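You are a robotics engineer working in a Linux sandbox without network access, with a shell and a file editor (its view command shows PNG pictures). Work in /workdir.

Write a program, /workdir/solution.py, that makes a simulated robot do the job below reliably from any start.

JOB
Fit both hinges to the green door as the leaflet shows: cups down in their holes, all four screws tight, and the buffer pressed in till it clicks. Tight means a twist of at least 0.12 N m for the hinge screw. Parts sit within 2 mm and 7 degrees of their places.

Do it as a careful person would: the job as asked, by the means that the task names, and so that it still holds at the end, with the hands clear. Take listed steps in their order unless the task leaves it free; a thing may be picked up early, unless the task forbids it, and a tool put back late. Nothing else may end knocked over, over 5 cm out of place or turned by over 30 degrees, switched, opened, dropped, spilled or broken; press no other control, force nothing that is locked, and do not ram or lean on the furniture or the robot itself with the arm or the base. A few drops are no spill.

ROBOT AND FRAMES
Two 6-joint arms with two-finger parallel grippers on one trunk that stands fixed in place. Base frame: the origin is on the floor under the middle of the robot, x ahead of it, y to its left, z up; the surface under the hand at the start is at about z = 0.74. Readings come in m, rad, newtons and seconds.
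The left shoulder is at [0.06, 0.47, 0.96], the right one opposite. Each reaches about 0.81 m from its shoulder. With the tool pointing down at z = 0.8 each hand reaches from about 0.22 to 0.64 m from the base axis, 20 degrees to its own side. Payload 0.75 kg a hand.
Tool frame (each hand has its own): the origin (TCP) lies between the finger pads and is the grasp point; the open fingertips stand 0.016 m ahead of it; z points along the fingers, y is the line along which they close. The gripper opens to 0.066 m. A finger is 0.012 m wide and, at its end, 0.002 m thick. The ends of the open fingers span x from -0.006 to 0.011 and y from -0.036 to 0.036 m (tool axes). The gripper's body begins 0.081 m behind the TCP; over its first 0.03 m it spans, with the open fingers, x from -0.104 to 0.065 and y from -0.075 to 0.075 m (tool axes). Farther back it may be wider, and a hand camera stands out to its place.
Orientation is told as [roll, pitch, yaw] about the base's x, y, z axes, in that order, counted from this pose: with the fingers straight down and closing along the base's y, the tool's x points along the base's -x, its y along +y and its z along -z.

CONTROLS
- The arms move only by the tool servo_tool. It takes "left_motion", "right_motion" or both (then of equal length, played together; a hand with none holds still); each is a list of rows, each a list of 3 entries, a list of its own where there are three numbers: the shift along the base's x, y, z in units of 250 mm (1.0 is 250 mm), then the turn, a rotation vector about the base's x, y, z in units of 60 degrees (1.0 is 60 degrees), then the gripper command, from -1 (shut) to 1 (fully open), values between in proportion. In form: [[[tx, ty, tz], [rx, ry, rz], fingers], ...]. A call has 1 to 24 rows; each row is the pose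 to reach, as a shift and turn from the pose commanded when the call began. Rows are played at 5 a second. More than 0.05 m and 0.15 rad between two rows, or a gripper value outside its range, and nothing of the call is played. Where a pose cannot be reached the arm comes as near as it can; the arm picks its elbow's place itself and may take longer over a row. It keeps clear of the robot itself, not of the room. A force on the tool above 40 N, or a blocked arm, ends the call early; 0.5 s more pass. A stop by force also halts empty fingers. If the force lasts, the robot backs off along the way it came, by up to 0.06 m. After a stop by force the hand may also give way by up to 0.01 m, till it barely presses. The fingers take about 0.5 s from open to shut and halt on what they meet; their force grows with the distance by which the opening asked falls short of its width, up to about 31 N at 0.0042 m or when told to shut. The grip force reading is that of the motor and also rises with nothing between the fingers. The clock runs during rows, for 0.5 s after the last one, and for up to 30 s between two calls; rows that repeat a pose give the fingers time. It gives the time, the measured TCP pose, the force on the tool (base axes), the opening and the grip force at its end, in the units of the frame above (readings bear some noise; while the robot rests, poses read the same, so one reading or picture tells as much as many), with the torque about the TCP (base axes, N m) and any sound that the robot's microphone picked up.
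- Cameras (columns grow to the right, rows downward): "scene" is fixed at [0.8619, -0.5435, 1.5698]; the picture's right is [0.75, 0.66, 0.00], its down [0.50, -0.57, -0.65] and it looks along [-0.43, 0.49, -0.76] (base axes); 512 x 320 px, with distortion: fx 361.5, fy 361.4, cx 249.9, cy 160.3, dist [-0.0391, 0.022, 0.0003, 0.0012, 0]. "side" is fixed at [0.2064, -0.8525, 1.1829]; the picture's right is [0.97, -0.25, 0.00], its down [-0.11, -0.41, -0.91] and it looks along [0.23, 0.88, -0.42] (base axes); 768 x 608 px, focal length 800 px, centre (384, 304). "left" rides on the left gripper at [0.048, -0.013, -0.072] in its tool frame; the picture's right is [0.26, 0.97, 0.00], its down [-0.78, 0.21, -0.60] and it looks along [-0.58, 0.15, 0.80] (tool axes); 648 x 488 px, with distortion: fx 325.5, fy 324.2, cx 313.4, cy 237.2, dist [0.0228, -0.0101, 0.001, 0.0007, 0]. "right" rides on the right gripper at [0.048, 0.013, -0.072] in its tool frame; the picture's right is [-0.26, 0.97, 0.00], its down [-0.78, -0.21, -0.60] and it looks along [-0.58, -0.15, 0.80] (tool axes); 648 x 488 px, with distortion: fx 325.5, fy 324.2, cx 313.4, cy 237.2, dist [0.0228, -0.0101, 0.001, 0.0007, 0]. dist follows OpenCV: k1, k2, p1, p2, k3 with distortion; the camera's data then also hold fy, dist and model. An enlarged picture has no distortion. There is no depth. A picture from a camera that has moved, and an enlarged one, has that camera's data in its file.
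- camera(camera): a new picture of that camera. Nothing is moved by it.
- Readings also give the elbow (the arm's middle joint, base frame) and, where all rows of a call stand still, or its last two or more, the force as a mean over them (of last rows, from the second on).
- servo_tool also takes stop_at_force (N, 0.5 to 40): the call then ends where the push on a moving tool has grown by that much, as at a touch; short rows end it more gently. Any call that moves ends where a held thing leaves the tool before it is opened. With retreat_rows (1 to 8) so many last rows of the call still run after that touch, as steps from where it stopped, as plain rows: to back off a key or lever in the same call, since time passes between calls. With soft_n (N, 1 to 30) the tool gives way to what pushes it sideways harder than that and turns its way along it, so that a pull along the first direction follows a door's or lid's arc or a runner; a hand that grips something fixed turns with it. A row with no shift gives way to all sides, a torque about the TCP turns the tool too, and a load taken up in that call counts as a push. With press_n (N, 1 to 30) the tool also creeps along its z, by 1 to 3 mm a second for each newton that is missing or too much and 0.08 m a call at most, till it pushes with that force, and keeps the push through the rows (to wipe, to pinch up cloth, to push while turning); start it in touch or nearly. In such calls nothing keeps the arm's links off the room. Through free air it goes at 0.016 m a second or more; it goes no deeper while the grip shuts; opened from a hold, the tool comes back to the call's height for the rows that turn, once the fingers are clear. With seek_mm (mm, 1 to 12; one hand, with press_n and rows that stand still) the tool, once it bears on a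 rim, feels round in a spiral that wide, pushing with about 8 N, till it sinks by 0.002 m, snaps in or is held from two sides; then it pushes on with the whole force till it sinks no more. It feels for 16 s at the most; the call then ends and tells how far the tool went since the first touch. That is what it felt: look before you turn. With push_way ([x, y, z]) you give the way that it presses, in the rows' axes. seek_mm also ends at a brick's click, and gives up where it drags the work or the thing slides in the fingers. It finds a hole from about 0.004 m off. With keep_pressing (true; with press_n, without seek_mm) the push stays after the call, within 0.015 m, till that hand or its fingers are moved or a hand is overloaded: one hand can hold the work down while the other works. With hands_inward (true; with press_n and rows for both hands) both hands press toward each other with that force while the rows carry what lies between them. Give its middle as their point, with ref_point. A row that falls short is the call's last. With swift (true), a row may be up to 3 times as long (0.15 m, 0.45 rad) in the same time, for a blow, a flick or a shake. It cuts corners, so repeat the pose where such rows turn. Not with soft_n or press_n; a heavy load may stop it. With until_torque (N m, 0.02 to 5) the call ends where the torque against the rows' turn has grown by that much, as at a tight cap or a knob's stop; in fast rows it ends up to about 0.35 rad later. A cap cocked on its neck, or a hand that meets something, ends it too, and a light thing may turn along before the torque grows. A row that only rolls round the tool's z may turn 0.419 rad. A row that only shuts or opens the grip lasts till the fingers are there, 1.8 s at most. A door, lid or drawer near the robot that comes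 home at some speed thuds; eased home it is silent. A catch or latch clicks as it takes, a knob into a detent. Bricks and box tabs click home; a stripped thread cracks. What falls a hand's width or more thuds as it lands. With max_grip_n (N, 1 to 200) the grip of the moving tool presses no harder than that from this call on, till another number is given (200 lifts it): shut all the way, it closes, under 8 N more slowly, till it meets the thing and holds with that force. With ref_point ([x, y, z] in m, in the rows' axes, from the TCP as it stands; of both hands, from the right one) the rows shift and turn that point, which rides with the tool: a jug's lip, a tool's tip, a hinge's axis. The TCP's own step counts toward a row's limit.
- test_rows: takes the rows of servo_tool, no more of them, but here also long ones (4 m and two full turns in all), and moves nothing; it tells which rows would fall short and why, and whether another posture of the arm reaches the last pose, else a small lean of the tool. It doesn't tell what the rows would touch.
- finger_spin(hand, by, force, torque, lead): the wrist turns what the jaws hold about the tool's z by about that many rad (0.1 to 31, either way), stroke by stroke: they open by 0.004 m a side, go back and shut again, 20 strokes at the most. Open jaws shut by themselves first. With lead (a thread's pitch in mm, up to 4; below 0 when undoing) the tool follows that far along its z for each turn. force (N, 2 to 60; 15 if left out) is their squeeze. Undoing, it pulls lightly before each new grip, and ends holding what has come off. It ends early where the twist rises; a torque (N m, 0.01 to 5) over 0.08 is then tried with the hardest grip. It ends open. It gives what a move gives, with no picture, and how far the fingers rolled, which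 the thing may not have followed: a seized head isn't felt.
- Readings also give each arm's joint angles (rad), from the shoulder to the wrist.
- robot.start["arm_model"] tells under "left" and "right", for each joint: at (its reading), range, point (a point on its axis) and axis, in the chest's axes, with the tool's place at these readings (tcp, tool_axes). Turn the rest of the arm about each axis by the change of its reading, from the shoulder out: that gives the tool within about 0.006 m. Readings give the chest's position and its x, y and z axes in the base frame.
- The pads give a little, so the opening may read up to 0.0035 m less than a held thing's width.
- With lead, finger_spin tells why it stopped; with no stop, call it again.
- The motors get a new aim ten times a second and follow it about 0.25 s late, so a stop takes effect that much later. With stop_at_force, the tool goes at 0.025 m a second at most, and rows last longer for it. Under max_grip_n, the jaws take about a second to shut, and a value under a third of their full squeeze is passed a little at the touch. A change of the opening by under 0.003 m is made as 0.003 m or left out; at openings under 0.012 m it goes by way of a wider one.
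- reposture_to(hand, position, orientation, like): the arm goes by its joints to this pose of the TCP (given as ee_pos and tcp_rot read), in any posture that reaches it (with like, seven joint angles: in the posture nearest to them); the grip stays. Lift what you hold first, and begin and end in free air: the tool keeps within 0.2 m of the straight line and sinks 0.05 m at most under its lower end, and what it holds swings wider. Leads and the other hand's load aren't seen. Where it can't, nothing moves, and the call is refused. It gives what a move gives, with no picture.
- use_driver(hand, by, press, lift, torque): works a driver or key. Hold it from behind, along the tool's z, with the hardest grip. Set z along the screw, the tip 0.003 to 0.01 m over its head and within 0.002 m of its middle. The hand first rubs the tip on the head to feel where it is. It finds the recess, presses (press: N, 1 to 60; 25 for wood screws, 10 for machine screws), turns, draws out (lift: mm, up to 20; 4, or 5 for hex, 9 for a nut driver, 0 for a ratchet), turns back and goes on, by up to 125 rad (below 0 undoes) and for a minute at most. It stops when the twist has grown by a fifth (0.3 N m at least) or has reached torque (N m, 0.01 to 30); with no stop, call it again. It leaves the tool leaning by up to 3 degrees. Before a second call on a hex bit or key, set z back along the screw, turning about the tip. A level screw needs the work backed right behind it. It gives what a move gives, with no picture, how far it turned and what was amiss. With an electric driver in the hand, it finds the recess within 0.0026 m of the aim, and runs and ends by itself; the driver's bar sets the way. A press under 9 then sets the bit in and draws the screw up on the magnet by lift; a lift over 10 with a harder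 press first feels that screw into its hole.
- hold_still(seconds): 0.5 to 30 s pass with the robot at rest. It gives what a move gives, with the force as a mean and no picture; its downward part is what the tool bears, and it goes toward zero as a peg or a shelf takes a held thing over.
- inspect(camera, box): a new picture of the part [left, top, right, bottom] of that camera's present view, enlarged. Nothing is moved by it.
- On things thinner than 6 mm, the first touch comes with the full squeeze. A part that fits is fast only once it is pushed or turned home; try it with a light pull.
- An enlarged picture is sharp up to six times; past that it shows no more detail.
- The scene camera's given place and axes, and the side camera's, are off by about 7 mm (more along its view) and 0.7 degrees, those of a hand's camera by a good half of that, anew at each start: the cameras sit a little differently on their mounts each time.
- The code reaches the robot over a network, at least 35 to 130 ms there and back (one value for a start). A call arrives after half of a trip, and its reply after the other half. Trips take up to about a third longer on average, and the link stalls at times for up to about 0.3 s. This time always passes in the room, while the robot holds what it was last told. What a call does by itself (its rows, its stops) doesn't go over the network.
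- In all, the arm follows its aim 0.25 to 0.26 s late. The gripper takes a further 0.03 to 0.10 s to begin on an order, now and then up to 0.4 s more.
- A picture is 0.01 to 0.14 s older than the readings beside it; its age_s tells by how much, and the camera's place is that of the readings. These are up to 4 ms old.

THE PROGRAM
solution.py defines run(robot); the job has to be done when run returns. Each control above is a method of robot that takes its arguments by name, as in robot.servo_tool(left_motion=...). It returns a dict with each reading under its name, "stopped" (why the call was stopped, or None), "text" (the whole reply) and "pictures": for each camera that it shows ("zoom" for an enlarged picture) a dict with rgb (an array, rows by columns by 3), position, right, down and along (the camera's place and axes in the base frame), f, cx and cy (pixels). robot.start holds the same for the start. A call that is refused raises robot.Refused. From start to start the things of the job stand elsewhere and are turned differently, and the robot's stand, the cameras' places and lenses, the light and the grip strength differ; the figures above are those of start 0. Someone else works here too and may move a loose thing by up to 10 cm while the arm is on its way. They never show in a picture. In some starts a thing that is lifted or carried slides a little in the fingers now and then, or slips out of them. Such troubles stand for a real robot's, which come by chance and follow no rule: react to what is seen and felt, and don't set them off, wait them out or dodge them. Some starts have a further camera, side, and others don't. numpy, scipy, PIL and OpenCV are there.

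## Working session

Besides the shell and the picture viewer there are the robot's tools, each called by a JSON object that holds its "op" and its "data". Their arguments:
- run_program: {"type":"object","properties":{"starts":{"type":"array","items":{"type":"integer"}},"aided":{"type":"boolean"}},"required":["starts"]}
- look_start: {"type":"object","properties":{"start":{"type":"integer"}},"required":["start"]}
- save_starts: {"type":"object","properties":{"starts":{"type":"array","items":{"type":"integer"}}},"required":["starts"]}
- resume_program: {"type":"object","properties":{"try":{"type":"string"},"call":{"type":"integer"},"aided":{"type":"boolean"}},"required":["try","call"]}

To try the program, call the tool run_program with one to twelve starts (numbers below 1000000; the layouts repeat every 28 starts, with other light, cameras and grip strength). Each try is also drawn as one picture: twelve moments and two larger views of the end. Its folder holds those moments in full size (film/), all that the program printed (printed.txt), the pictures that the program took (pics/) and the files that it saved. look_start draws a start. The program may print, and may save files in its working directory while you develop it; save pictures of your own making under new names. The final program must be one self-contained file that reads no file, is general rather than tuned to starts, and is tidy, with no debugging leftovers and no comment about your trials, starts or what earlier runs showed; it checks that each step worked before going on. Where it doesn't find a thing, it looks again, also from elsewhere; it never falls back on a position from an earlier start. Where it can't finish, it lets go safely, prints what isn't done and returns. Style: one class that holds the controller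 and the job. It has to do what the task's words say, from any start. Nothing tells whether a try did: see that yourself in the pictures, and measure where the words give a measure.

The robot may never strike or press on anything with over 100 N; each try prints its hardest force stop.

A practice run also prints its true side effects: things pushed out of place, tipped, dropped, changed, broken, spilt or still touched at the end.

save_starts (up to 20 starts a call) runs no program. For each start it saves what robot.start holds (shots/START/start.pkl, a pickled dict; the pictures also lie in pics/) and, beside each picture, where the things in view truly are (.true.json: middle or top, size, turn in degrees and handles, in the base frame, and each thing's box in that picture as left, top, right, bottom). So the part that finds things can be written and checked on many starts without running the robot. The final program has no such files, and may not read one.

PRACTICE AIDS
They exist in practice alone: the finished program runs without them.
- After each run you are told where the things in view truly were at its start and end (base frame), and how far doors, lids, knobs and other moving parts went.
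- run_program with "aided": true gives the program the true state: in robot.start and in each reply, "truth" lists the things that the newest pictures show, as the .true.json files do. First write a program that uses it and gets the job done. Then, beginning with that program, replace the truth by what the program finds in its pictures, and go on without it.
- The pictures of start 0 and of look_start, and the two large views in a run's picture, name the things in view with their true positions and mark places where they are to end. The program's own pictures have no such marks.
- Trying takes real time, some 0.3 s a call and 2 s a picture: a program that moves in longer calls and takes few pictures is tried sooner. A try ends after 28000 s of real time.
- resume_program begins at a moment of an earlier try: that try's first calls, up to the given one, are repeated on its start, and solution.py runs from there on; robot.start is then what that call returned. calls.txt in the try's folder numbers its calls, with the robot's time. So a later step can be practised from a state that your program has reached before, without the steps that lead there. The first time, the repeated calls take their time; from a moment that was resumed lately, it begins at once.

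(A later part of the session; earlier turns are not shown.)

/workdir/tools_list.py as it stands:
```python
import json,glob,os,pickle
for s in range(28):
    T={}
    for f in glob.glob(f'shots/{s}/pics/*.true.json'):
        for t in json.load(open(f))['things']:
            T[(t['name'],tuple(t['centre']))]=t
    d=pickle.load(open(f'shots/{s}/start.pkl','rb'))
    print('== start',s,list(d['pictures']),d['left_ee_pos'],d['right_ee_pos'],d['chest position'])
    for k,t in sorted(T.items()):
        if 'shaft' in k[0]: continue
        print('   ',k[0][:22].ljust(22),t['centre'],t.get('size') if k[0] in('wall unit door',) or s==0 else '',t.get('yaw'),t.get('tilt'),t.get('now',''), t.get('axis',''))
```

View /workdir/tmp/a.png

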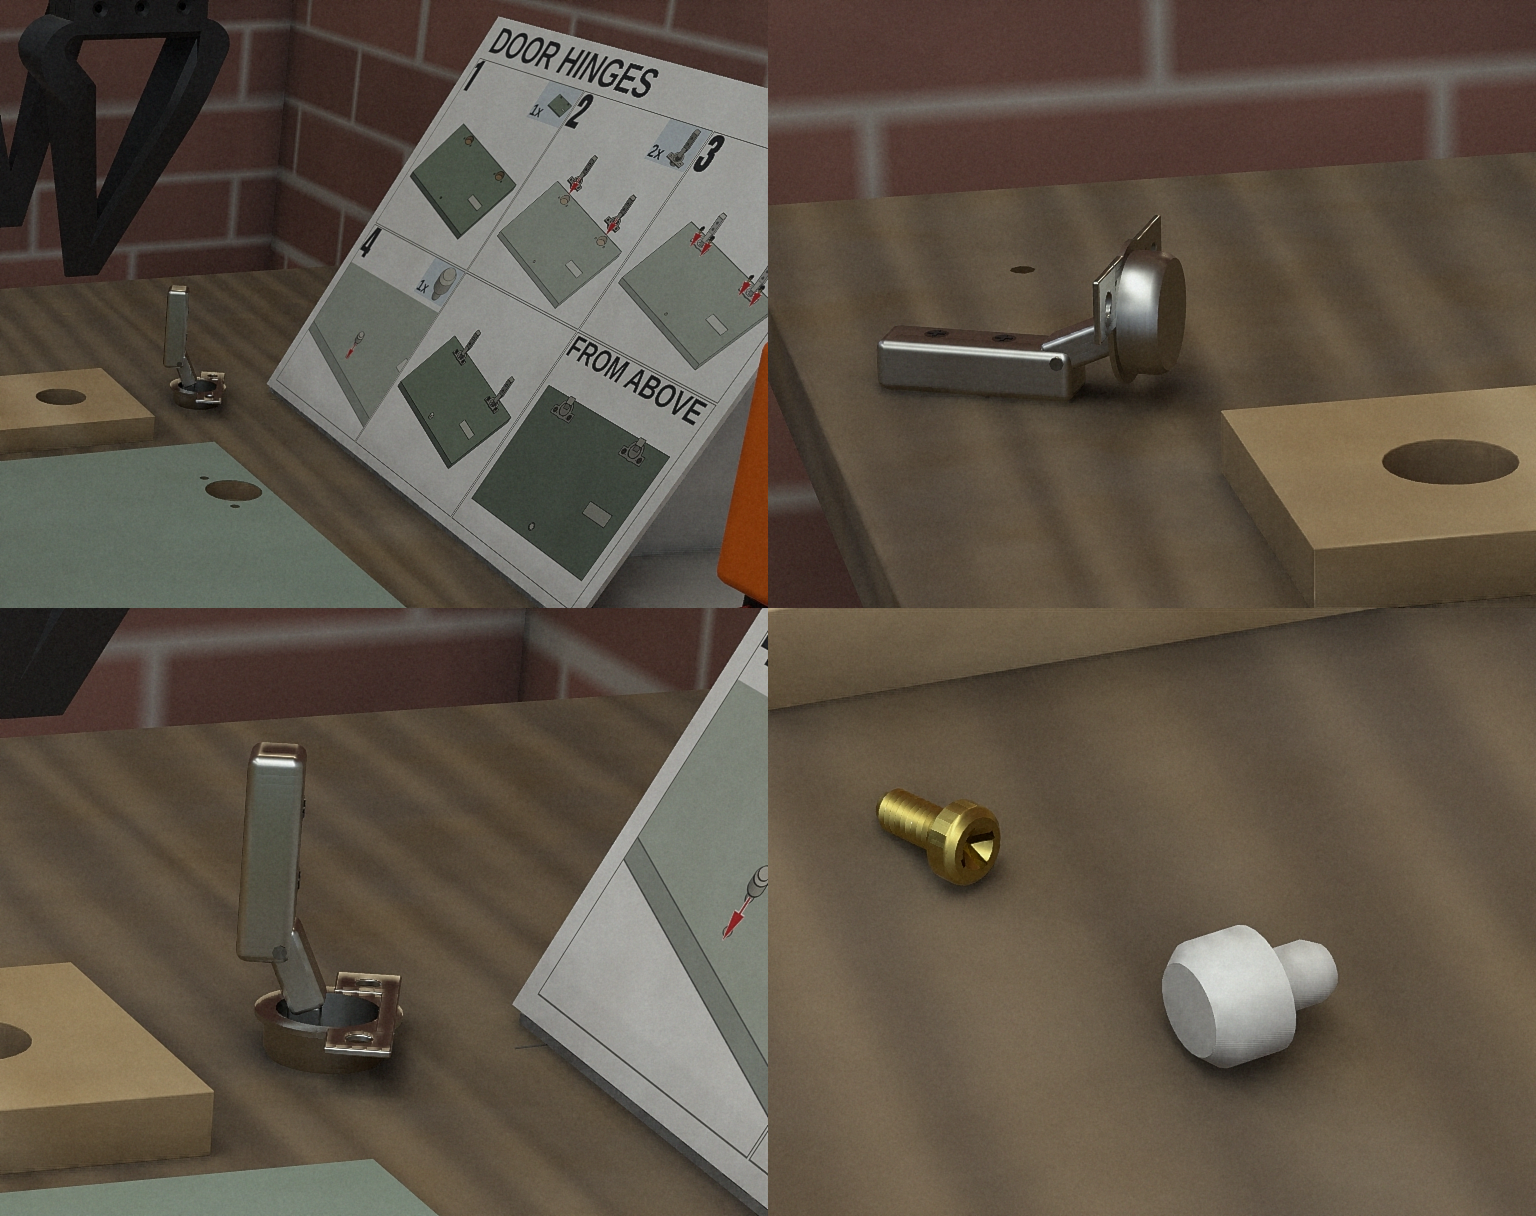

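View /workdir/tmp/b.png

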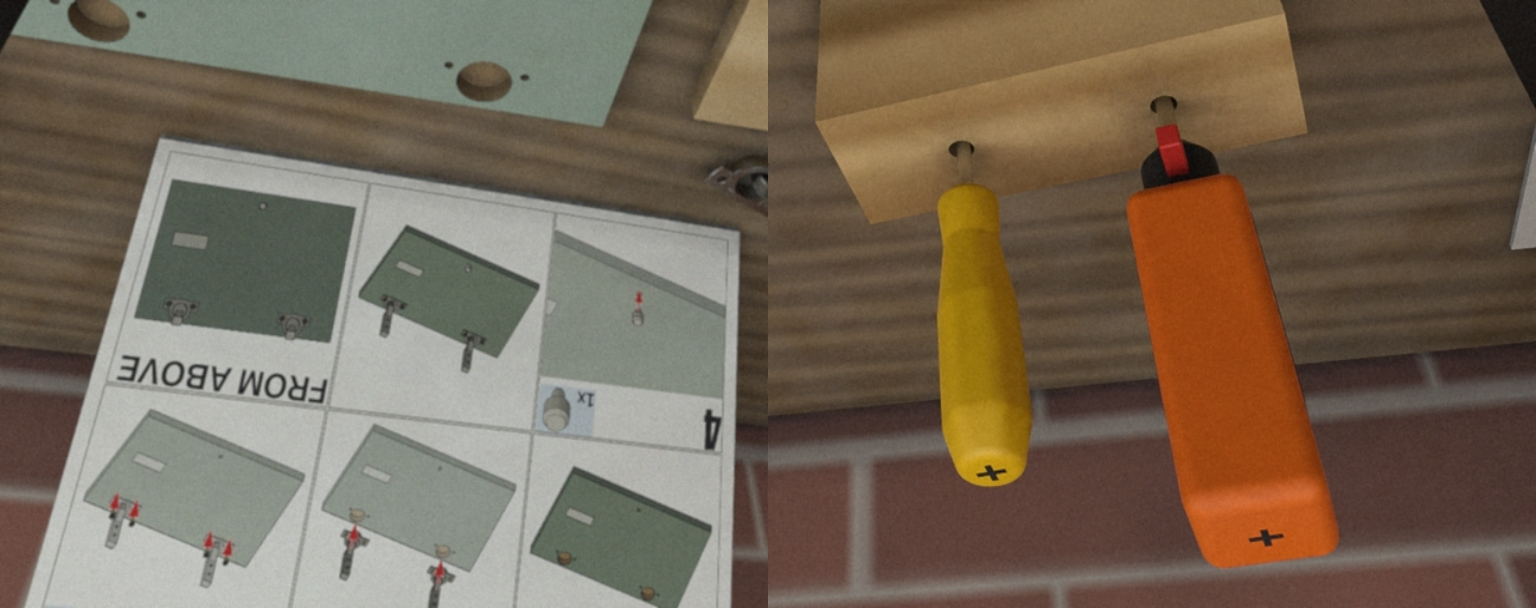

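View /workdir/runs/004_start0/film.png

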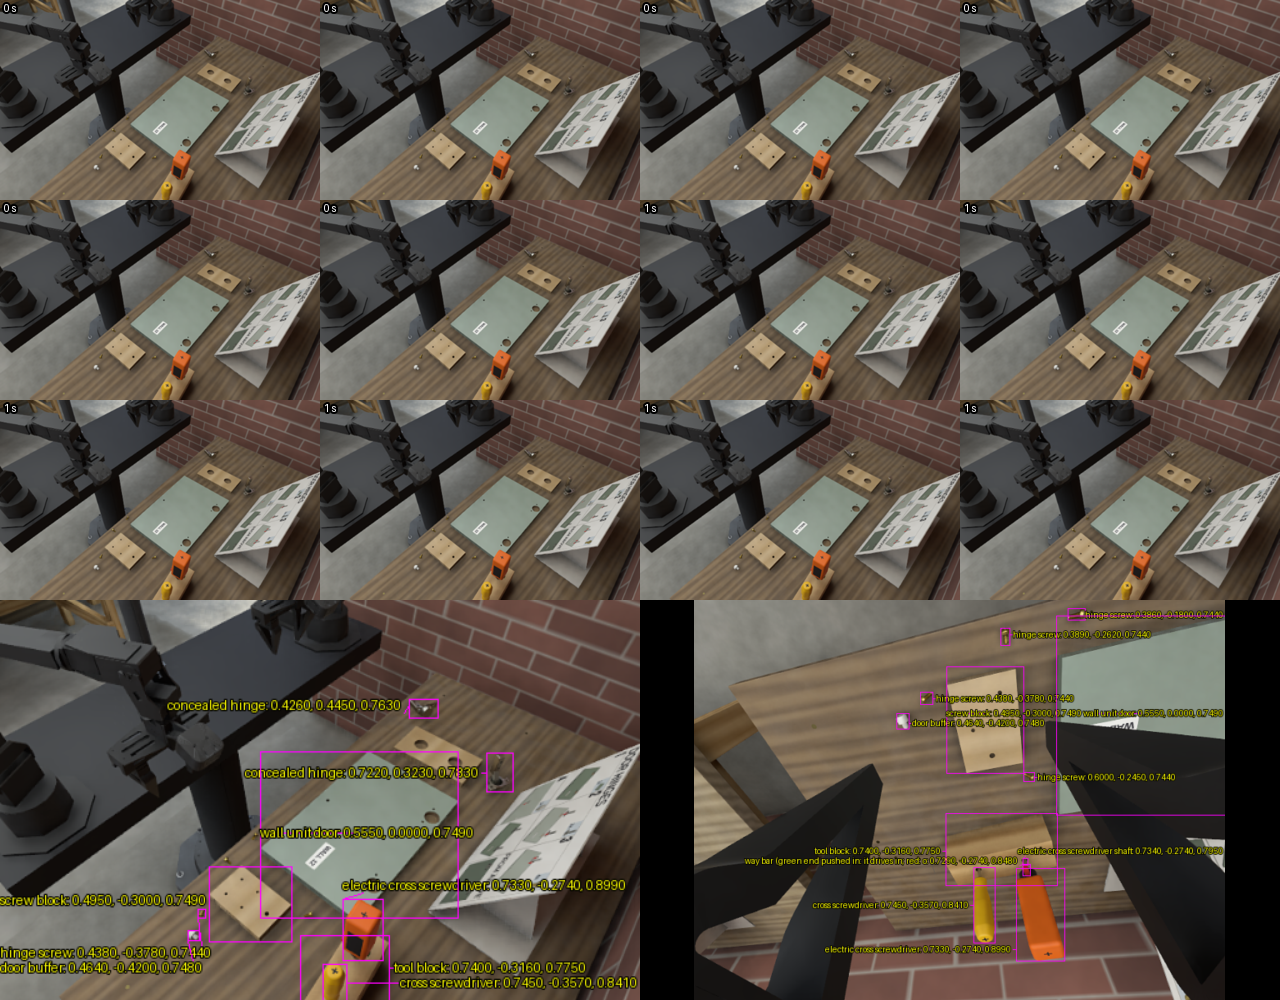

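```bash
mkdir -p /workdir/dev; cd /workdir
cat > dev/base.py <<'E'
import numpy as np, cv2, pickle, time, json, os
from scipy.spatial.transform import Rotation as Rot
R0=np.diag([-1.,1,-1])
def rv(v): return Rot.from_rotvec(np.asarray(v,float)).as_matrix()
def lg(R): return Rot.from_matrix(R).as_rotvec()
def unit(v): v=np.asarray(v,float); return v/np.linalg.norm(v)
def T_(R,p):
    T=np.eye(4); T[:3,:3]=R; T[:3,3]=p; return T
def inv(T): return T_(T[:3,:3].T,-T[:3,:3].T@T[:3,3])
def ap(T,P): return np.asarray(P,float)@T[:3,:3].T+T[:3,3]
def Rx(a): return rv([a,0,0])
def Ry(a): return rv([0,a,0])
def Rz(a): return rv([0,0,a])
def rpy2R(r): return Rot.from_euler('xyz',r).as_matrix()@R0
def R2rpy(R): return Rot.from_matrix(R@R0).as_euler('xyz')
D=np.pi/180
SH={'left':np.array([.06,.47,.96]),'right':np.array([.06,-.47,.96])}
SG={'left':-1,'right':1}
LO=np.array([-3.054,-1.815,.035,-3.054,-1.8326,-3.054]); HI=np.array([3.054,1.2217,3.1067,3.054,2.199,3.054])
def q6(q): return np.array([q[0],q[1],q[3],q[4],q[5],q[6]])
def q7(q): return [float(v) for v in (q[0],q[1],0,q[2],q[3],q[4],q[5])]
def camT(p):
    R=np.array([p['right'],p['down'],p['along']]).T
    U,_,V=np.linalg.svd(R); return T_(U@V,p['position'])
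def proj(p,P,T=None):
    T=camT(p) if T is None else T
    Q=ap(inv(T),np.atleast_2d(P)); x=Q[:,0]/Q[:,2]; y=Q[:,1]/Q[:,2]
    if p.get('dist') is not None:
        k1,k2,p1,p2,k3=p['dist']; r=x*x+y*y; s=1+k1*r+k2*r*r+k3*r**3
        x,y=x*s+2*p1*x*y+p2*(r+2*x*x),y*s+p1*(r+2*y*y)+2*p2*x*y
    return np.c_[x*p['f']+p['cx'],y*p.get('fy',p['f'])+p['cy']]
def rays(p,uv,T=None):
    T=camT(p) if T is None else T
    uv=np.atleast_2d(np.asarray(uv,float))
    K=np.array([[p['f'],0,p['cx']],[0,p.get('fy',p['f']),p['cy']],[0,0,1]])
    d=p.get('dist'); n=cv2.undistortPoints(uv[:,None],K,np.asarray(d,float) if d is not None else None)[:,0]
    return np.c_[n,np.ones(len(n))]@T[:3,:3].T
def onz(p,uv,z,T=None):
    T=camT(p) if T is None else T
    r=rays(p,uv,T); return T[:3,3]+r*((z-T[2,3])/r[:,2])[:,None]
def loadpic(f):
    p=json.load(open(f.replace('.png','.json'))); p['rgb']=cv2.imread(f)[...,::-1].copy(); return p
class Bot:
    def __init__(s,robot):
        s.r=robot; s.last=dict(robot.start); s.grip={h:(1. if s.last[h+'_width']>.06 else -1.) for h in SH}; s.log=open('log.txt','a'); s.rec=[]
    def p(s,*a):
        print(*a,file=s.log,flush=True)
    def call(s,name,**k):
        r=getattr(s.r,name)(**k)
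        s.last.update({a:b for a,b in r.items() if a not in('pictures',)})
        return r
    def pose(s,h): return T_(rpy2R(s.last[h+'_tcp_rot']),s.last[h+'_ee_pos'])
    def q(s,h): return q6(s.last[h+'_joint angles'])
    def shift(s,h,dp=(0,0,0),dr=(0,0,0),grip=None,step=.03,astep=.12,hold=0,**k):
        dp=np.asarray(dp,float); dr=np.asarray(dr,float)
        if grip is not None: s.grip[h]=grip
        n=int(max(1,np.ceil(np.linalg.norm(dp)/step),np.ceil(np.linalg.norm(dr)/astep)))
        m=int(np.ceil(n/(24-hold))); n=int(np.ceil(n/m))
        for j in range(m):
            rows=[[(dp/m*f/.25).tolist(),(dr/m*f/(60*D)).tolist(),float(s.grip[h])] for f in list(np.arange(1,n+1)/n)+[1]*(hold if j==m-1 else 0)]
            r=s.call('servo_tool',**{h+'_motion':rows},**k)
            if r['stopped']: s.p('STOP',r['stopped']); break
        return r
    def goto(s,h,T,n=1,**k):
        for i in range(n):
            C=s.pose(h); r=s.shift(h,T[:3,3]-C[:3,3],lg(T[:3,:3]@C[:3,:3].T),**k)
        return r
    def save(s,name,obj): pickle.dump(obj,open(name+'.pkl','wb'))
E
cat > dev/fk.py <<'E'
from base import *
import pickle
for st in (0,1,4):
  d=pickle.load(open(f'/workdir/shots/{st}/start.pkl','rb'))
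  for h in SH:
    m=d['arm_model'][h]; T=T_(np.array(m['tool_axes']).T,m['tcp']); 
    pts=np.array(m['point']); ax=np.array(m['axis'])
    for j in range(6,-1,-1):
        if j==2: continue
        R=rv(-unit(ax[j])*m['at'][j]); M=T_(R,pts[j]-R@pts[j]); T=M@T; pts[j+1:]=ap(M,pts[j+1:]); ax[j+1:]=ax[j+1:]@R.T
    print(h); print(np.round(np.c_[pts,ax],4)); print(np.round(T,4))
E
cd dev; python3 fk.py | head -52
```

```text
left
[[ 6.000e-02  4.700e-01 -4.810e-02  0.000e+00  0.000e+00 -1.000e+00]
 [ 6.000e-02  4.700e-01  0.000e+00 -0.000e+00  1.000e+00  0.000e+00]
 [ 6.000e-02  4.700e-01 -0.000e+00  0.000e+00  0.000e+00  0.000e+00]
 [ 1.195e-01  4.700e-01  3.000e-01 -0.000e+00  1.000e+00 -0.000e+00]
 [ 1.195e-01  4.700e-01  5.001e-01  0.000e+00 -1.000e-04 -1.000e+00]
 [ 1.196e-01  4.700e-01  6.001e-01  0.000e+00  1.000e+00 -0.000e+00]
 [ 1.196e-01  4.700e-01  7.048e-01 -1.000e-04 -0.000e+00 -1.000e+00]]
[[ 1.000e+00  9.000e-04 -7.000e-04  1.196e-01]
 [-9.000e-04  1.000e+00  0.000e+00  4.700e-01]
 [ 7.000e-04  0.000e+00  1.000e+00  7.997e-01]
 [ 0.000e+00  0.000e+00  0.000e+00  1.000e+00]]
right
[[ 6.000e-02 -4.700e-01 -4.800e-02  0.000e+00  0.000e+00  1.000e+00]
 [ 6.000e-02 -4.700e-01  0.000e+00 -1.000e-04  1.000e+00  0.000e+00]
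 [ 6.000e-02 -4.700e-01  0.000e+00  0.000e+00  0.000e+00  0.000e+00]
 [ 1.195e-01 -4.700e-01  3.000e-01 -1.000e-04  1.000e+00 -0.000e+00]
 [ 1.196e-01 -4.700e-01  5.000e-01  1.000e-04 -0.000e+00  1.000e+00]
 [ 1.196e-01 -4.700e-01  6.000e-01 -1.000e-04  1.000e+00 -0.000e+00]
 [ 1.196e-01 -4.700e-01  7.047e-01 -0.000e+00  0.000e+00  1.000e+00]]
[[ 1.000e+00 -9.000e-04 -8.000e-04  1.195e-01]
 [ 1.000e-03  1.000e+00 -0.000e+00 -4.700e-01]
 [ 8.000e-04 -0.000e+00  1.000e+00  7.998e-01]
 [ 0.000e+00  0.000e+00  0.000e+00  1.000e+00]]
left
[[ 6.000e-02  4.700e-01 -4.810e-02  0.000e+00  0.000e+00 -1.000e+00]
 [ 6.000e-02  4.700e-01  0.000e+00  0.000e+00  1.000e+00  0.000e+00]
 [ 6.000e-02  4.700e-01  0.000e+00  0.000e+00  0.000e+00  0.000e+00]
 [ 1.195e-01  4.699e-01  3.000e-01  0.000e+00  1.000e+00  0.000e+00]
 [ 1.196e-01  4.700e-01  5.000e-01  1.000e-04 -1.000e-04 -1.000e+00]
 [ 1.196e-01  4.700e-01  6.001e-01 -0.000e+00  1.000e+00  0.000e+00]
 [ 1.197e-01  4.700e-01  7.048e-01  0.000e+00 -0.000e+00 -1.000e+00]]
[[ 1.000e+00  8.000e-04 -8.000e-04  1.196e-01]
 [-8.000e-04  1.000e+00  0.000e+00  4.700e-01]
 [ 8.000e-04  0.000e+00  1.000e+00  7.998e-01]
 [ 0.000e+00  0.000e+00  0.000e+00  1.000e+00]]
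right
[[ 6.000e-02 -4.700e-01 -4.800e-02  0.000e+00  0.000e+00  1.000e+00]
 [ 6.000e-02 -4.700e-01  0.000e+00  1.000e-04  1.000e+00  0.000e+00]
 [ 6.000e-02 -4.700e-01  0.000e+00  0.000e+00  0.000e+00  0.000e+00]
 [ 1.195e-01 -4.701e-01  3.000e-01  1.000e-04  1.000e+00 -0.000e+00]
 [ 1.196e-01 -4.700e-01  5.001e-01 -0.000e+00 -0.000e+00  1.000e+00]
 [ 1.195e-01 -4.700e-01  6.000e-01  1.000e-04  1.000e+00  0.000e+00]
 [ 1.194e-01 -4.700e-01  7.048e-01 -1.000e-04 -0.000e+00  1.000e+00]]
[[ 1.000e+00 -8.000e-04 -9.000e-04  1.194e-01]
 [ 8.000e-04  1.000e+00 -0.000e+00 -4.701e-01]
 [ 9.000e-04  1.000e-04  1.000e+00  7.998e-01]
 [ 0.000e+00  0.000e+00  0.000e+00  1.000e+00]]
left
[[ 6.000e-02  4.700e-01 -4.810e-02  0.000e+00  0.000e+00 -1.000e+00]
 [ 6.000e-02  4.700e-01 -0.000e+00 -1.000e-04  1.000e+00  0.000e+00]
 [ 6.000e-02  4.700e-01 -0.000e+00  0.000e+00  0.000e+00  0.000e+00]
```

```bash
cd /workdir; cat >> dev/base.py <<'E'
def sgn(h): return np.array([SG[h],1,1,SG[h],1,SG[h]])
def frames(h,q):
    a=np.asarray(q)*sgn(h); F=[]; T=T_(Rz(a[0]),SH[h]); F.append(T)
    for R,p in((Ry(a[1]),[0,0,0]),(Ry(a[2]),[.05955,0,.3]),(Rz(a[3]),[0,0,.2]),(Ry(a[4]),[0,0,.1]),(Rz(a[5]),[0,0,.1047]),(np.eye(3),[0,0,.095])):
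        T=T@T_(R,p); F.append(T)
    return F
def fk(h,q): return frames(h,q)[-1]
def ik(h,T,margin=0.):
    w=T[:3,3]-.1997*T[:3,2]-SH[h]; a0=np.arctan2(w[1],w[0]); r=np.hypot(w[0],w[1]); d=np.linalg.norm(w)
    L1=np.hypot(.3,.05955); L2=.3; off=np.arctan2(.05955,.3)
    c=(d*d-L1*L1-L2*L2)/(2*L1*L2)
    if abs(c)>1: return []
    e=np.arccos(c); a2=e+off; a1=np.arctan2(r,w[2])-np.arctan2(L2*np.sin(e),L1+L2*np.cos(e))-off
    M=(Rz(a0)@Ry(a1+a2)).T@T[:3,:3]; out=[]
    b=np.arccos(np.clip(M[2,2],-1,1))
    for s in(1,-1):
        if b<1e-4: a3=0; a5=np.arctan2(M[1,0],M[0,0])
        else: a3=np.arctan2(s*M[1,2],s*M[0,2]); a5=np.arctan2(s*M[2,1],-s*M[2,0])
        q=np.array([a0,a1,a2,a3,s*b,a5])*sgn(h)
        if (q>LO+margin).all() and (q<HI-margin).all(): out.append(q)
    return out
def toolR(az,tilt,roll):
    "lean: fingers point towards azimuth az, tilt from straight down; roll 0 = camera underneath"
    return Rz(az)@Ry(-tilt)@R0@Rz(roll)
CAMT={'left':(np.array([.048,-.013,-.072]),[.26,.97,0],[-.78,.21,-.6],[-.58,.15,.8]),'right':(np.array([.048,.013,-.072]),[-.26,.97,0],[-.78,-.21,-.6],[-.58,-.15,.8])}
E
cat > solution.py <<'E'
import sys; sys.path.insert(0,'/workdir/dev')
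exec(open('/workdir/dev/exp.py').read())
E
cat > dev/exp.py <<'E'
from base import *
def run(robot):
    b=Bot(robot)
    for h in SH: print(h,np.round(inv(b.pose(h))@camT(robot.start['pictures'][h]),4).tolist(), np.round(fk(h,b.q(h))-b.pose(h),4).max())
    t=time.time()
    r=b.shift('right',[0,0.02,-0.02]); print(time.time()-t,r['text'],list(r),list(r.get('pictures',{})))
    p0=b.pose('right')
    for d in [.001]*6+[-.001]*6+[.003]*2+[-.003]*2:
        t=time.time();r=b.shift('right',[0,d,0]); print(d,np.round((b.pose('right')-p0)[:3,3]*1e3,1),round(time.time()-t,2),end=';')
    print()
    for d in [.001]*6+[-.001]*8:
        t=time.time();r=b.shift('right',[d,0,0]); print(d,np.round((b.pose('right')-p0)[:3,3]*1e3,1),round(time.time()-t,2),end=';')
    print()
    for d in [.002]*5+[-.002]*8:
        t=time.time();r=b.shift('right',[0,0,d]); print(d,np.round((b.pose('right')-p0)[:3,3]*1e3,1),round(time.time()-t,2),end=';')
    print()
    r=robot.test_rows(right_motion=[[[1,0,0],[0,0,0],1]]); print(r['text'])
E
```

```text
(no output)
```

{"op": "run_program", "data": {"starts": [0], "aided": true}}

```text
start 0: the program ran to its end; ended at 35 s after 45 calls; force stops 0; side effects: none; picture: runs/005_start0/film.png
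truly, at the start (base frame, m): concealed hinge middle [0.722, 0.323, 0.783], turned 64.0 degrees; concealed hinge middle [0.426, 0.445, 0.763], turned 63.0 degrees; hinge screw middle [0.438, -0.378, 0.744], turned 162.0 degrees; hinge screw middle [0.389, -0.262, 0.744], turned -49.0 degrees; hinge screw middle [0.386, -0.18, 0.744], turned -137.0 degrees; hinge screw middle [0.6, -0.245, 0.744], turned -126.0 degrees; door buffer middle [0.464, -0.42, 0.748], turned 9.0 degrees; screw block middle [0.495, -0.3, 0.749], turned -90.0 degrees; electric cross screwdriver middle [0.733, -0.274, 0.899], turned -83.0 degrees; way bar (green end pushed in: it drives in; red: o middle [0.729, -0.274, 0.848], slid to 0.005 (shut -0.005, open 0.005); cross screwdriver middle [0.745, -0.357, 0.841], turned -83.0 degrees; wall unit door middle [0.555, 0.0, 0.749], turned -90.0 degrees; electric cross screwdriver shaft middle [0.734, -0.274, 0.795], turned to -0.0 degrees (shut 0.0, open 360.0); tool block middle [0.74, -0.316, 0.775], turned -83.0 degrees
truly, at the end (base frame, m): concealed hinge middle [0.722, 0.323, 0.783], turned 64.0 degrees; concealed hinge middle [0.426, 0.445, 0.763], turned 63.0 degrees; hinge screw middle [0.438, -0.378, 0.744], turned 162.0 degrees; hinge screw middle [0.389, -0.262, 0.744], turned -49.0 degrees; hinge screw middle [0.386, -0.18, 0.744], turned -137.0 degrees; hinge screw middle [0.6, -0.245, 0.744], turned -126.0 degrees; door buffer middle [0.464, -0.42, 0.748], turned 9.0 degrees; screw block middle [0.495, -0.3, 0.749], turned -90.0 degrees; electric cross screwdriver middle [0.733, -0.274, 0.899], turned -83.0 degrees; way bar (green end pushed in: it drives in; red: o middle [0.729, -0.274, 0.848], slid to 0.005 (shut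 -0.005, open 0.005); cross screwdriver middle [0.745, -0.357, 0.841], turned -83.0 degrees; electric cross screwdriver shaft middle [0.734, -0.274, 0.795], turned to -0.0 degrees (shut 0.0, open 360.0); wall unit door middle [0.555, 0.0, 0.749], turned -90.0 degrees; tool block middle [0.74, -0.316, 0.775], turned -83.0 degrees
truly, parts that move: way bar (green end pushed in: it drives in; red: o slides from -5 (shut) to 5 (open) mm: 5 at the start, 5 to 5 on the way, 5 at the end; electric cross screwdriver shaft turns from 0 (shut) to 360 (open) degrees: -0 at the start, -0 to -0 on the way, -0 at the end
ft_torque: [0.05, -0.02, 0.0]
left_width: 0.066
left_grip_force: 0.1
left_joint angles: [1.075, 0.457, 0.0, 0.857, 0.002, 1.848, 1.068]
left_elbow: [0.1481, 0.3071, 1.2031]
right_ee_pos: [0.3893, -0.2991, 1.0388]
right_tcp_rot: [-0.005, 0.007, 0.007]
right_wrist_force: [0.2, 0.6, 1.9]
right_ft_torque: [0.01, 0.05, 0.03]
right_width: 0.066
right_grip_force: 0.0
right_joint angles: [0.478, 0.045, 0.0, 1.587, 0.0, 1.52, 0.471]
right_elbow: [0.125, -0.4362, 1.2571]
right joints allow a turn about the tool's z of: [2.443, -3.491]
chest position: [-0.0002, -0.0001, 0.96]
chest axes: [[1.0, 0.0, 0.0], [0.0, 1.0, 0.0], [0.0, 0.0, 1.0]] ['stopped', 'text', 't', 'left_ee_pos', 'left_tcp_rot', 'left_wrist_force', 'left_ft_torque', 'left_width', 'left_grip_force', 'left_joint angles', 'left_elbow', 'right_ee_pos', 'right_tcp_rot', 'right_wrist_force', 'right_ft_torque', 'right_width', 'right_grip_force', 'right_joint angles', 'right_elbow', "right joints allow a turn about the tool's z of", 'chest position', 'chest axes', 'truth', 'pictures'] []
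0.001 [ 0.2  0.4 -1.1] 0.49;0.001 [ 0.4  0.5 -1.4] 0.49;0.001 [ 0.3  0.5 -1.5] 0.48;0.001 [ 0.1  0.3 -1.9] 0.48;0.001 [-0.3  1.6 -2.6] 0.49;0.001 [-1.   3.1 -3.7] 0.5;-0.001 [-0.9  3.1 -3.9] 0.65;-0.001 [-0.9  3.1 -4. ] 0.48;-0.001 [-0.8  3.2 -4.1] 0.49;-0.001 [-1.2  3.  -5.3] 0.52;-0.001 [-0.9  2.  -5.6] 0.52;-0.001 [-0.9  1.5 -5.7] 0.49;0.003 [-0.9  1.5 -5.8] 0.48;0.003 [-1.5  2.9 -5.7] 0.66;-0.003 [-1.8  3.1 -5.7] 0.56;-0.003 [-0.7  0.1 -5.7] 0.54;
0.001 [-0.9  0.  -5.8] 0.53;0.001 [-0.7 -0.4 -6. ] 0.54;0.001 [-0.1 -1.7 -5.9] 0.52;0.001 [ 0.  -1.8 -5.8] 0.53;0.001 [ 0.7 -1.8 -6.4] 0.69;0.001 [ 1.2 -1.8 -6.9] 0.51;-0.001 [ 1.8 -1.4 -7.2] 0.52;-0.001 [ 1.9 -1.4 -7.1] 0.61;-0.001 [ 1.9 -1.4 -7.1] 0.5;-0.001 [ 2.  -1.4 -7.1] 0.51;-0.001 [ 1.9 -1.4 -7.2] 0.51;-0.001 [ 1.6 -1.5 -7.4] 0.67;-0.001 [ 1.4 -1.7 -7.8] 0.52;-0.001 [ 0.  -1.3 -7.9] 0.54;
0.002 [-0.7 -1.6 -7.3] 0.49;0.002 [-1.5 -1.9 -7.2] 0.48;0.002 [-2.7 -2.7 -6.9] 0.57;0.002 [-3.5 -3.  -5.2] 0.48;0.002 [-3.2 -2.9 -2.1] 0.75;-0.002 [-3.1 -2.8 -1.9] 0.51;-0.002 [-1.2 -1.7 -1.8] 0.52;-0.002 [-0.8 -1.4 -1.8] 0.5;-0.002 [-0.5 -1.2 -3.6] 0.5;-0.002 [-0.3 -1.4 -5.3] 0.48;-0.002 [-0.4 -1.2 -7.3] 0.5;-0.002 [-0.5 -1.1 -9.4] 0.77;-0.002 [ -1.3  -1.5 -12.2] 0.49;
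right hand would fall short: row 1 (row 1: the arm is stretched; short by 0.063 m and 0.0 rad; no clear posture reaches the last pose from here; it does with the tool turned by [0.0, -0.524, 0.0] rad about the base axes)
```

```bash
cd /workdir; cat > dev/exp.py <<'E'
from base import *
def run(robot):
    b=Bot(robot); rng=np.random.default_rng(1)
    door=[t for t in robot.start['truth'] if 'door' in t['name'] and 'wall' in t['name']] if isinstance(robot.start['truth'],list) else None
    c=np.array(door[0]['centre']); recs=[]
    for h in ('right','left'):
        o='left' if h=='right' else 'right'
        # park the other
        P=T_(toolR(0,0,0),[.33,-.5*SG[o],1.08]); b.goto(o,P,step=.045)
        Tc=inv(b.pose(h))@camT(robot.camera(camera=h)['pictures'][h]); n=0
        while n<18:
            p=np.array([rng.uniform(.3,c[0]+.08),c[1]-SG[h]*rng.uniform(-.03,.25),rng.uniform(.84,1.0)])
            if h=='right' and p[0]>.5 and p[1]<-.15: continue
            az=np.arctan2(p[1]-SH[h][1],p[0]-SH[h][0])
            R=toolR(az+rng.uniform(-.6,.6),rng.uniform(-.3,1.0),rng.uniform(-3,3))
            T=T_(R,p); s=ik(h,T,.1); s=[q for q in s if abs(q[3])<1.5 and q[4]>.3]
            if not s: continue
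            C=T@Tc; d=C[:3,2]
            if d[2]>-.5: continue
            hit=C[:3,3]+d*(.758-C[2,3])/d[2]
            if abs(hit[0]-c[0])>.12 or abs(hit[1]-c[1])>.15: continue
            if (ap(T,[[-.104,0,-.08],[.065,0,-.08]])[:,2]<.86).any(): continue
            q0=b.q(h); path=[fk(h,q0+(s[0]-q0)*f) for f in np.linspace(0,1,20)]
            if min(x[2,3] for x in path)<.83: continue
            # joint-space path as rows
            C0=b.pose(h); N=int(max(4,np.abs(s[0]-q0).max()/.07)); P=[fk(h,q0+(s[0]-q0)*f) for f in np.arange(1,N+1)/N]; prev=fk(h,q0)
            for k in range(0,N,22):
                rows=[[((X[:3,3]-prev[:3,3])/.25).tolist(),(lg(X[:3,:3]@prev[:3,:3].T)/(60*D)).tolist(),1.] for X in P[k:k+22]]
                rows+=[rows[-1]]*2
                try: r=b.call('servo_tool',**{h+'_motion':rows})
                except robot.Refused as e: print('ref',str(e)[:100]); break
                prev=P[k:k+22][-1]
                if r['stopped']: print(r['stopped'])
            pic=robot.camera(camera=h)['pictures'][h]
            recs.append(dict(h=h,pic=pic,last=dict(b.last),T=T,q=s[0])); n+=1
            b.p(h,np.round((b.pose(h)-T)[:3,3]*1e3,1),np.round(b.q(h)-s[0],3))
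    b.save('recs',(c,recs))
E
```

```text
(no output)
```

{"op": "run_program", "data": {"starts": [0,9], "aided": true}}

```text
start 0: the program ran to its end; ended at 230 s after 95 calls; force stops 0; side effects: none; picture: runs/006_start0/film.png
truly, at the start (base frame, m): concealed hinge middle [0.722, 0.323, 0.783], turned 64.0 degrees; concealed hinge middle [0.426, 0.445, 0.763], turned 63.0 degrees; hinge screw middle [0.438, -0.378, 0.744], turned 162.0 degrees; hinge screw middle [0.389, -0.262, 0.744], turned -49.0 degrees; hinge screw middle [0.386, -0.18, 0.744], turned -137.0 degrees; hinge screw middle [0.6, -0.245, 0.744], turned -126.0 degrees; door buffer middle [0.464, -0.42, 0.748], turned 9.0 degrees; screw block middle [0.495, -0.3, 0.749], turned -90.0 degrees; electric cross screwdriver middle [0.733, -0.274, 0.899], turned -83.0 degrees; way bar (green end pushed in: it drives in; red: o middle [0.729, -0.274, 0.848], slid to 0.005 (shut -0.005, open 0.005); cross screwdriver middle [0.745, -0.357, 0.841], turned -83.0 degrees; wall unit door middle [0.555, 0.0, 0.749], turned -90.0 degrees; electric cross screwdriver shaft middle [0.734, -0.274, 0.795], turned to -0.0 degrees (shut 0.0, open 360.0); tool block middle [0.74, -0.316, 0.775], turned -83.0 degrees
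truly, at the end (base frame, m): concealed hinge middle [0.722, 0.323, 0.783], turned 64.0 degrees; concealed hinge middle [0.426, 0.445, 0.763], turned 63.0 degrees; hinge screw middle [0.438, -0.378, 0.744], turned 162.0 degrees; hinge screw middle [0.389, -0.262, 0.744], turned -49.0 degrees; hinge screw middle [0.386, -0.18, 0.744], turned -137.0 degrees; hinge screw middle [0.6, -0.245, 0.744], turned -126.0 degrees; door buffer middle [0.464, -0.42, 0.748], turned 9.0 degrees; wall unit door middle [0.555, 0.0, 0.749], turned -90.0 degrees; screw block middle [0.495, -0.3, 0.749], turned -90.0 degrees
truly, parts that move: way bar (green end pushed in: it drives in; red: o slides from -5 (shut) to 5 (open) mm: 5 at the start, 5 to 5 on the way, 5 at the end; electric cross screwdriver shaft turns from 0 (shut) to 360 (open) degrees: -0 at the start, -0 to -0 on the way, -0 at the end
ref row 15 steps farther than a row can; nothing moved

start 9: the program ran to its end; ended at 200 s after 93 calls; force stops 0; side effects: none; picture: runs/006_start9/film.png
truly, at the start (base frame, m): concealed hinge middle [0.367, 0.286, 0.783], turned 100.0 degrees; concealed hinge middle [0.511, 0.436, 0.783], turned 157.0 degrees; hinge screw middle [0.469, -0.432, 0.744], turned 95.0 degrees; hinge screw middle [0.402, -0.437, 0.744], turned -177.0 degrees; hinge screw middle [0.335, -0.115, 0.744], turned 168.0 degrees; hinge screw middle [0.513, -0.386, 0.744], turned -54.0 degrees; door buffer middle [0.421, -0.222, 0.748], turned 171.0 degrees; screw block middle [0.445, -0.3, 0.749], turned -90.0 degrees; electric cross screwdriver middle [0.675, -0.316, 0.899], turned -84.0 degrees; way bar (green end pushed in: it drives in; red: o middle [0.67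, -0.316, 0.848], slid to 0.005 (shut -0.005, open 0.005); wall unit door middle [0.505, 0.0, 0.749], turned -90.0 degrees; cross screwdriver middle [0.684, -0.399, 0.841], turned -84.0 degrees; electric cross screwdriver shaft middle [0.676, -0.316, 0.795], turned to -0.0 degrees (shut 0.0, open 360.0); tool block middle [0.68, -0.358, 0.775], turned -84.0 degrees
truly, at the end (base frame, m): concealed hinge middle [0.367, 0.286, 0.783], turned 100.0 degrees; concealed hinge middle [0.511, 0.436, 0.783], turned 157.0 degrees; hinge screw middle [0.469, -0.432, 0.744], turned 95.0 degrees; hinge screw middle [0.402, -0.437, 0.744], turned -177.0 degrees; hinge screw middle [0.335, -0.115, 0.744], turned 168.0 degrees; hinge screw middle [0.513, -0.386, 0.744], turned -54.0 degrees; door buffer middle [0.421, -0.222, 0.748], turned 171.0 degrees; hinge block middle [0.515, 0.31, 0.749], turned -90.0 degrees; wall unit door middle [0.505, 0.0, 0.749], turned -90.0 degrees; leaflet middle [0.845, 0.07, 0.873], turned -88.0 degrees; screw block middle [0.445, -0.3, 0.749], turned -90.0 degrees; electric cross screwdriver middle [0.675, -0.316, 0.899], turned -84.0 degrees; cross screwdriver middle [0.684, -0.399, 0.841], turned -84.0 degrees
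truly, parts that move: way bar (green end pushed in: it drives in; red: o slides from -5 (shut) to 5 (open) mm: 5 at the start, 5 to 5 on the way, 5 at the end; electric cross screwdriver shaft turns from 0 (shut) to 360 (open) degrees: -0 at the start, -0 to -0 on the way, -0 at the end
ref row 15 steps farther than a row can; nothing moved
ref row 6 steps farther than a row can; nothing moved
```

```bash
cd /workdir; head -20 runs/006_start0/log.txt; cat >> dev/base.py <<'E'
def sheet(ims,name,cols=4,w=384):
    ims=[cv2.resize(np.ascontiguousarray(i if i.ndim==3 else np.dstack([i]*3)),(w,int(round(w*ims[0].shape[0]/ims[0].shape[1]))),interpolation=cv2.INTER_AREA) for i in ims]
    while len(ims)%cols: ims.append(ims[0]*0)
    cv2.imwrite('/workdir/tmp/'+name+'.png',np.vstack([np.hstack(ims[i:i+cols]) for i in range(0,len(ims),cols)])[...,::-1])
E
cd dev; python3 -c "
from base import *
c,R=pickle.load(open('../runs/006_start0/recs.pkl','rb'))
ims=[]
for r in R[:6]+R[18:24]:
    p=r['pic']; im=p['rgb'].copy()
    P=[c+[sx*.13,sy*.1985,.009] for sx,sy in((1,1),(1,-1),(-1,-1),(-1,1))]
    L=np.vstack([np.linspace(P[i],P[(i+1)%4],60) for i in range(4)]); L=L[ap(inv(camT(p)),L)[:,2]>.05]
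    for u in proj(p,L):
        if abs(u).max()<2000: cv2.circle(im,tuple(u.astype(int)),2,(255,0,0),-1)
    ims.append(im)
sheet(ims,'a')
"
```

```text
right [-4.2 -4.2 -1. ] [-0.013 -0.     0.001  0.024  0.028 -0.011]
right [ 1.4 -0.7 -1. ] [ 0.     0.001  0.001 -0.01  -0.003 -0.01 ]
right [-1.6  5.6 -5.5] [ 0.002  0.029 -0.041  0.024  0.03  -0.006]
right [ 2.3  0.6 -4. ] [ 0.011  0.024 -0.027 -0.033  0.027  0.01 ]
right [ 0.6 -6.6  7.9] [ 0.008 -0.017  0.001 -0.045  0.033  0.033]
right [-0.8  6.  -3.3] [ 0.016  0.071 -0.126 -0.021  0.108  0.038]
right [ 1.1 -2.7  0.2] [ 0.003  0.    -0.006 -0.029  0.007  0.   ]
right [-1.3 -0.2 -3. ] [ 0.013  0.02  -0.025 -0.033  0.043  0.038]
right [-1.1  4.4 -0.5] [-0.006  0.092 -0.188  0.043  0.132 -0.028]
right [ 5.4 -3.  -4.3] [-0.013  0.063 -0.104  0.     0.107 -0.002]
right [-2.2  2.1  2.7] [-0.009  0.012 -0.033  0.046  0.045 -0.024]
right [-3.2  0.8  2.6] [ 0.015 -0.006 -0.002 -0.024  0.012  0.003]
right [-0.4 -2.1  4.4] [-0.009  0.019 -0.053  0.023  0.046  0.005]
right [ 3.2 -0.9 -8.4] [-0.006  0.02  -0.004  0.002 -0.004 -0.007]
right [ -0.4  65.  -51.6] [ 0.309  0.493 -0.829 -1.16   0.746 -0.939]
right [-1.7  2.8 -1.6] [ 0.014  0.018 -0.064 -0.216  0.066  0.217]
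right [ 3.4 -3.1  5.3] [-0.006 -0.011  0.005 -0.01   0.005  0.001]
right [1.1 0.2 6. ] [-0.012  0.036 -0.084  0.026  0.075 -0.012]
left [-2.   0.4 -9.1] [ 0.006  0.029 -0.039 -0.021  0.053  0.018]
left [ 0.3  1.3 -2. ] [ 0.004  0.146 -0.285 -0.018  0.188  0.008]
```

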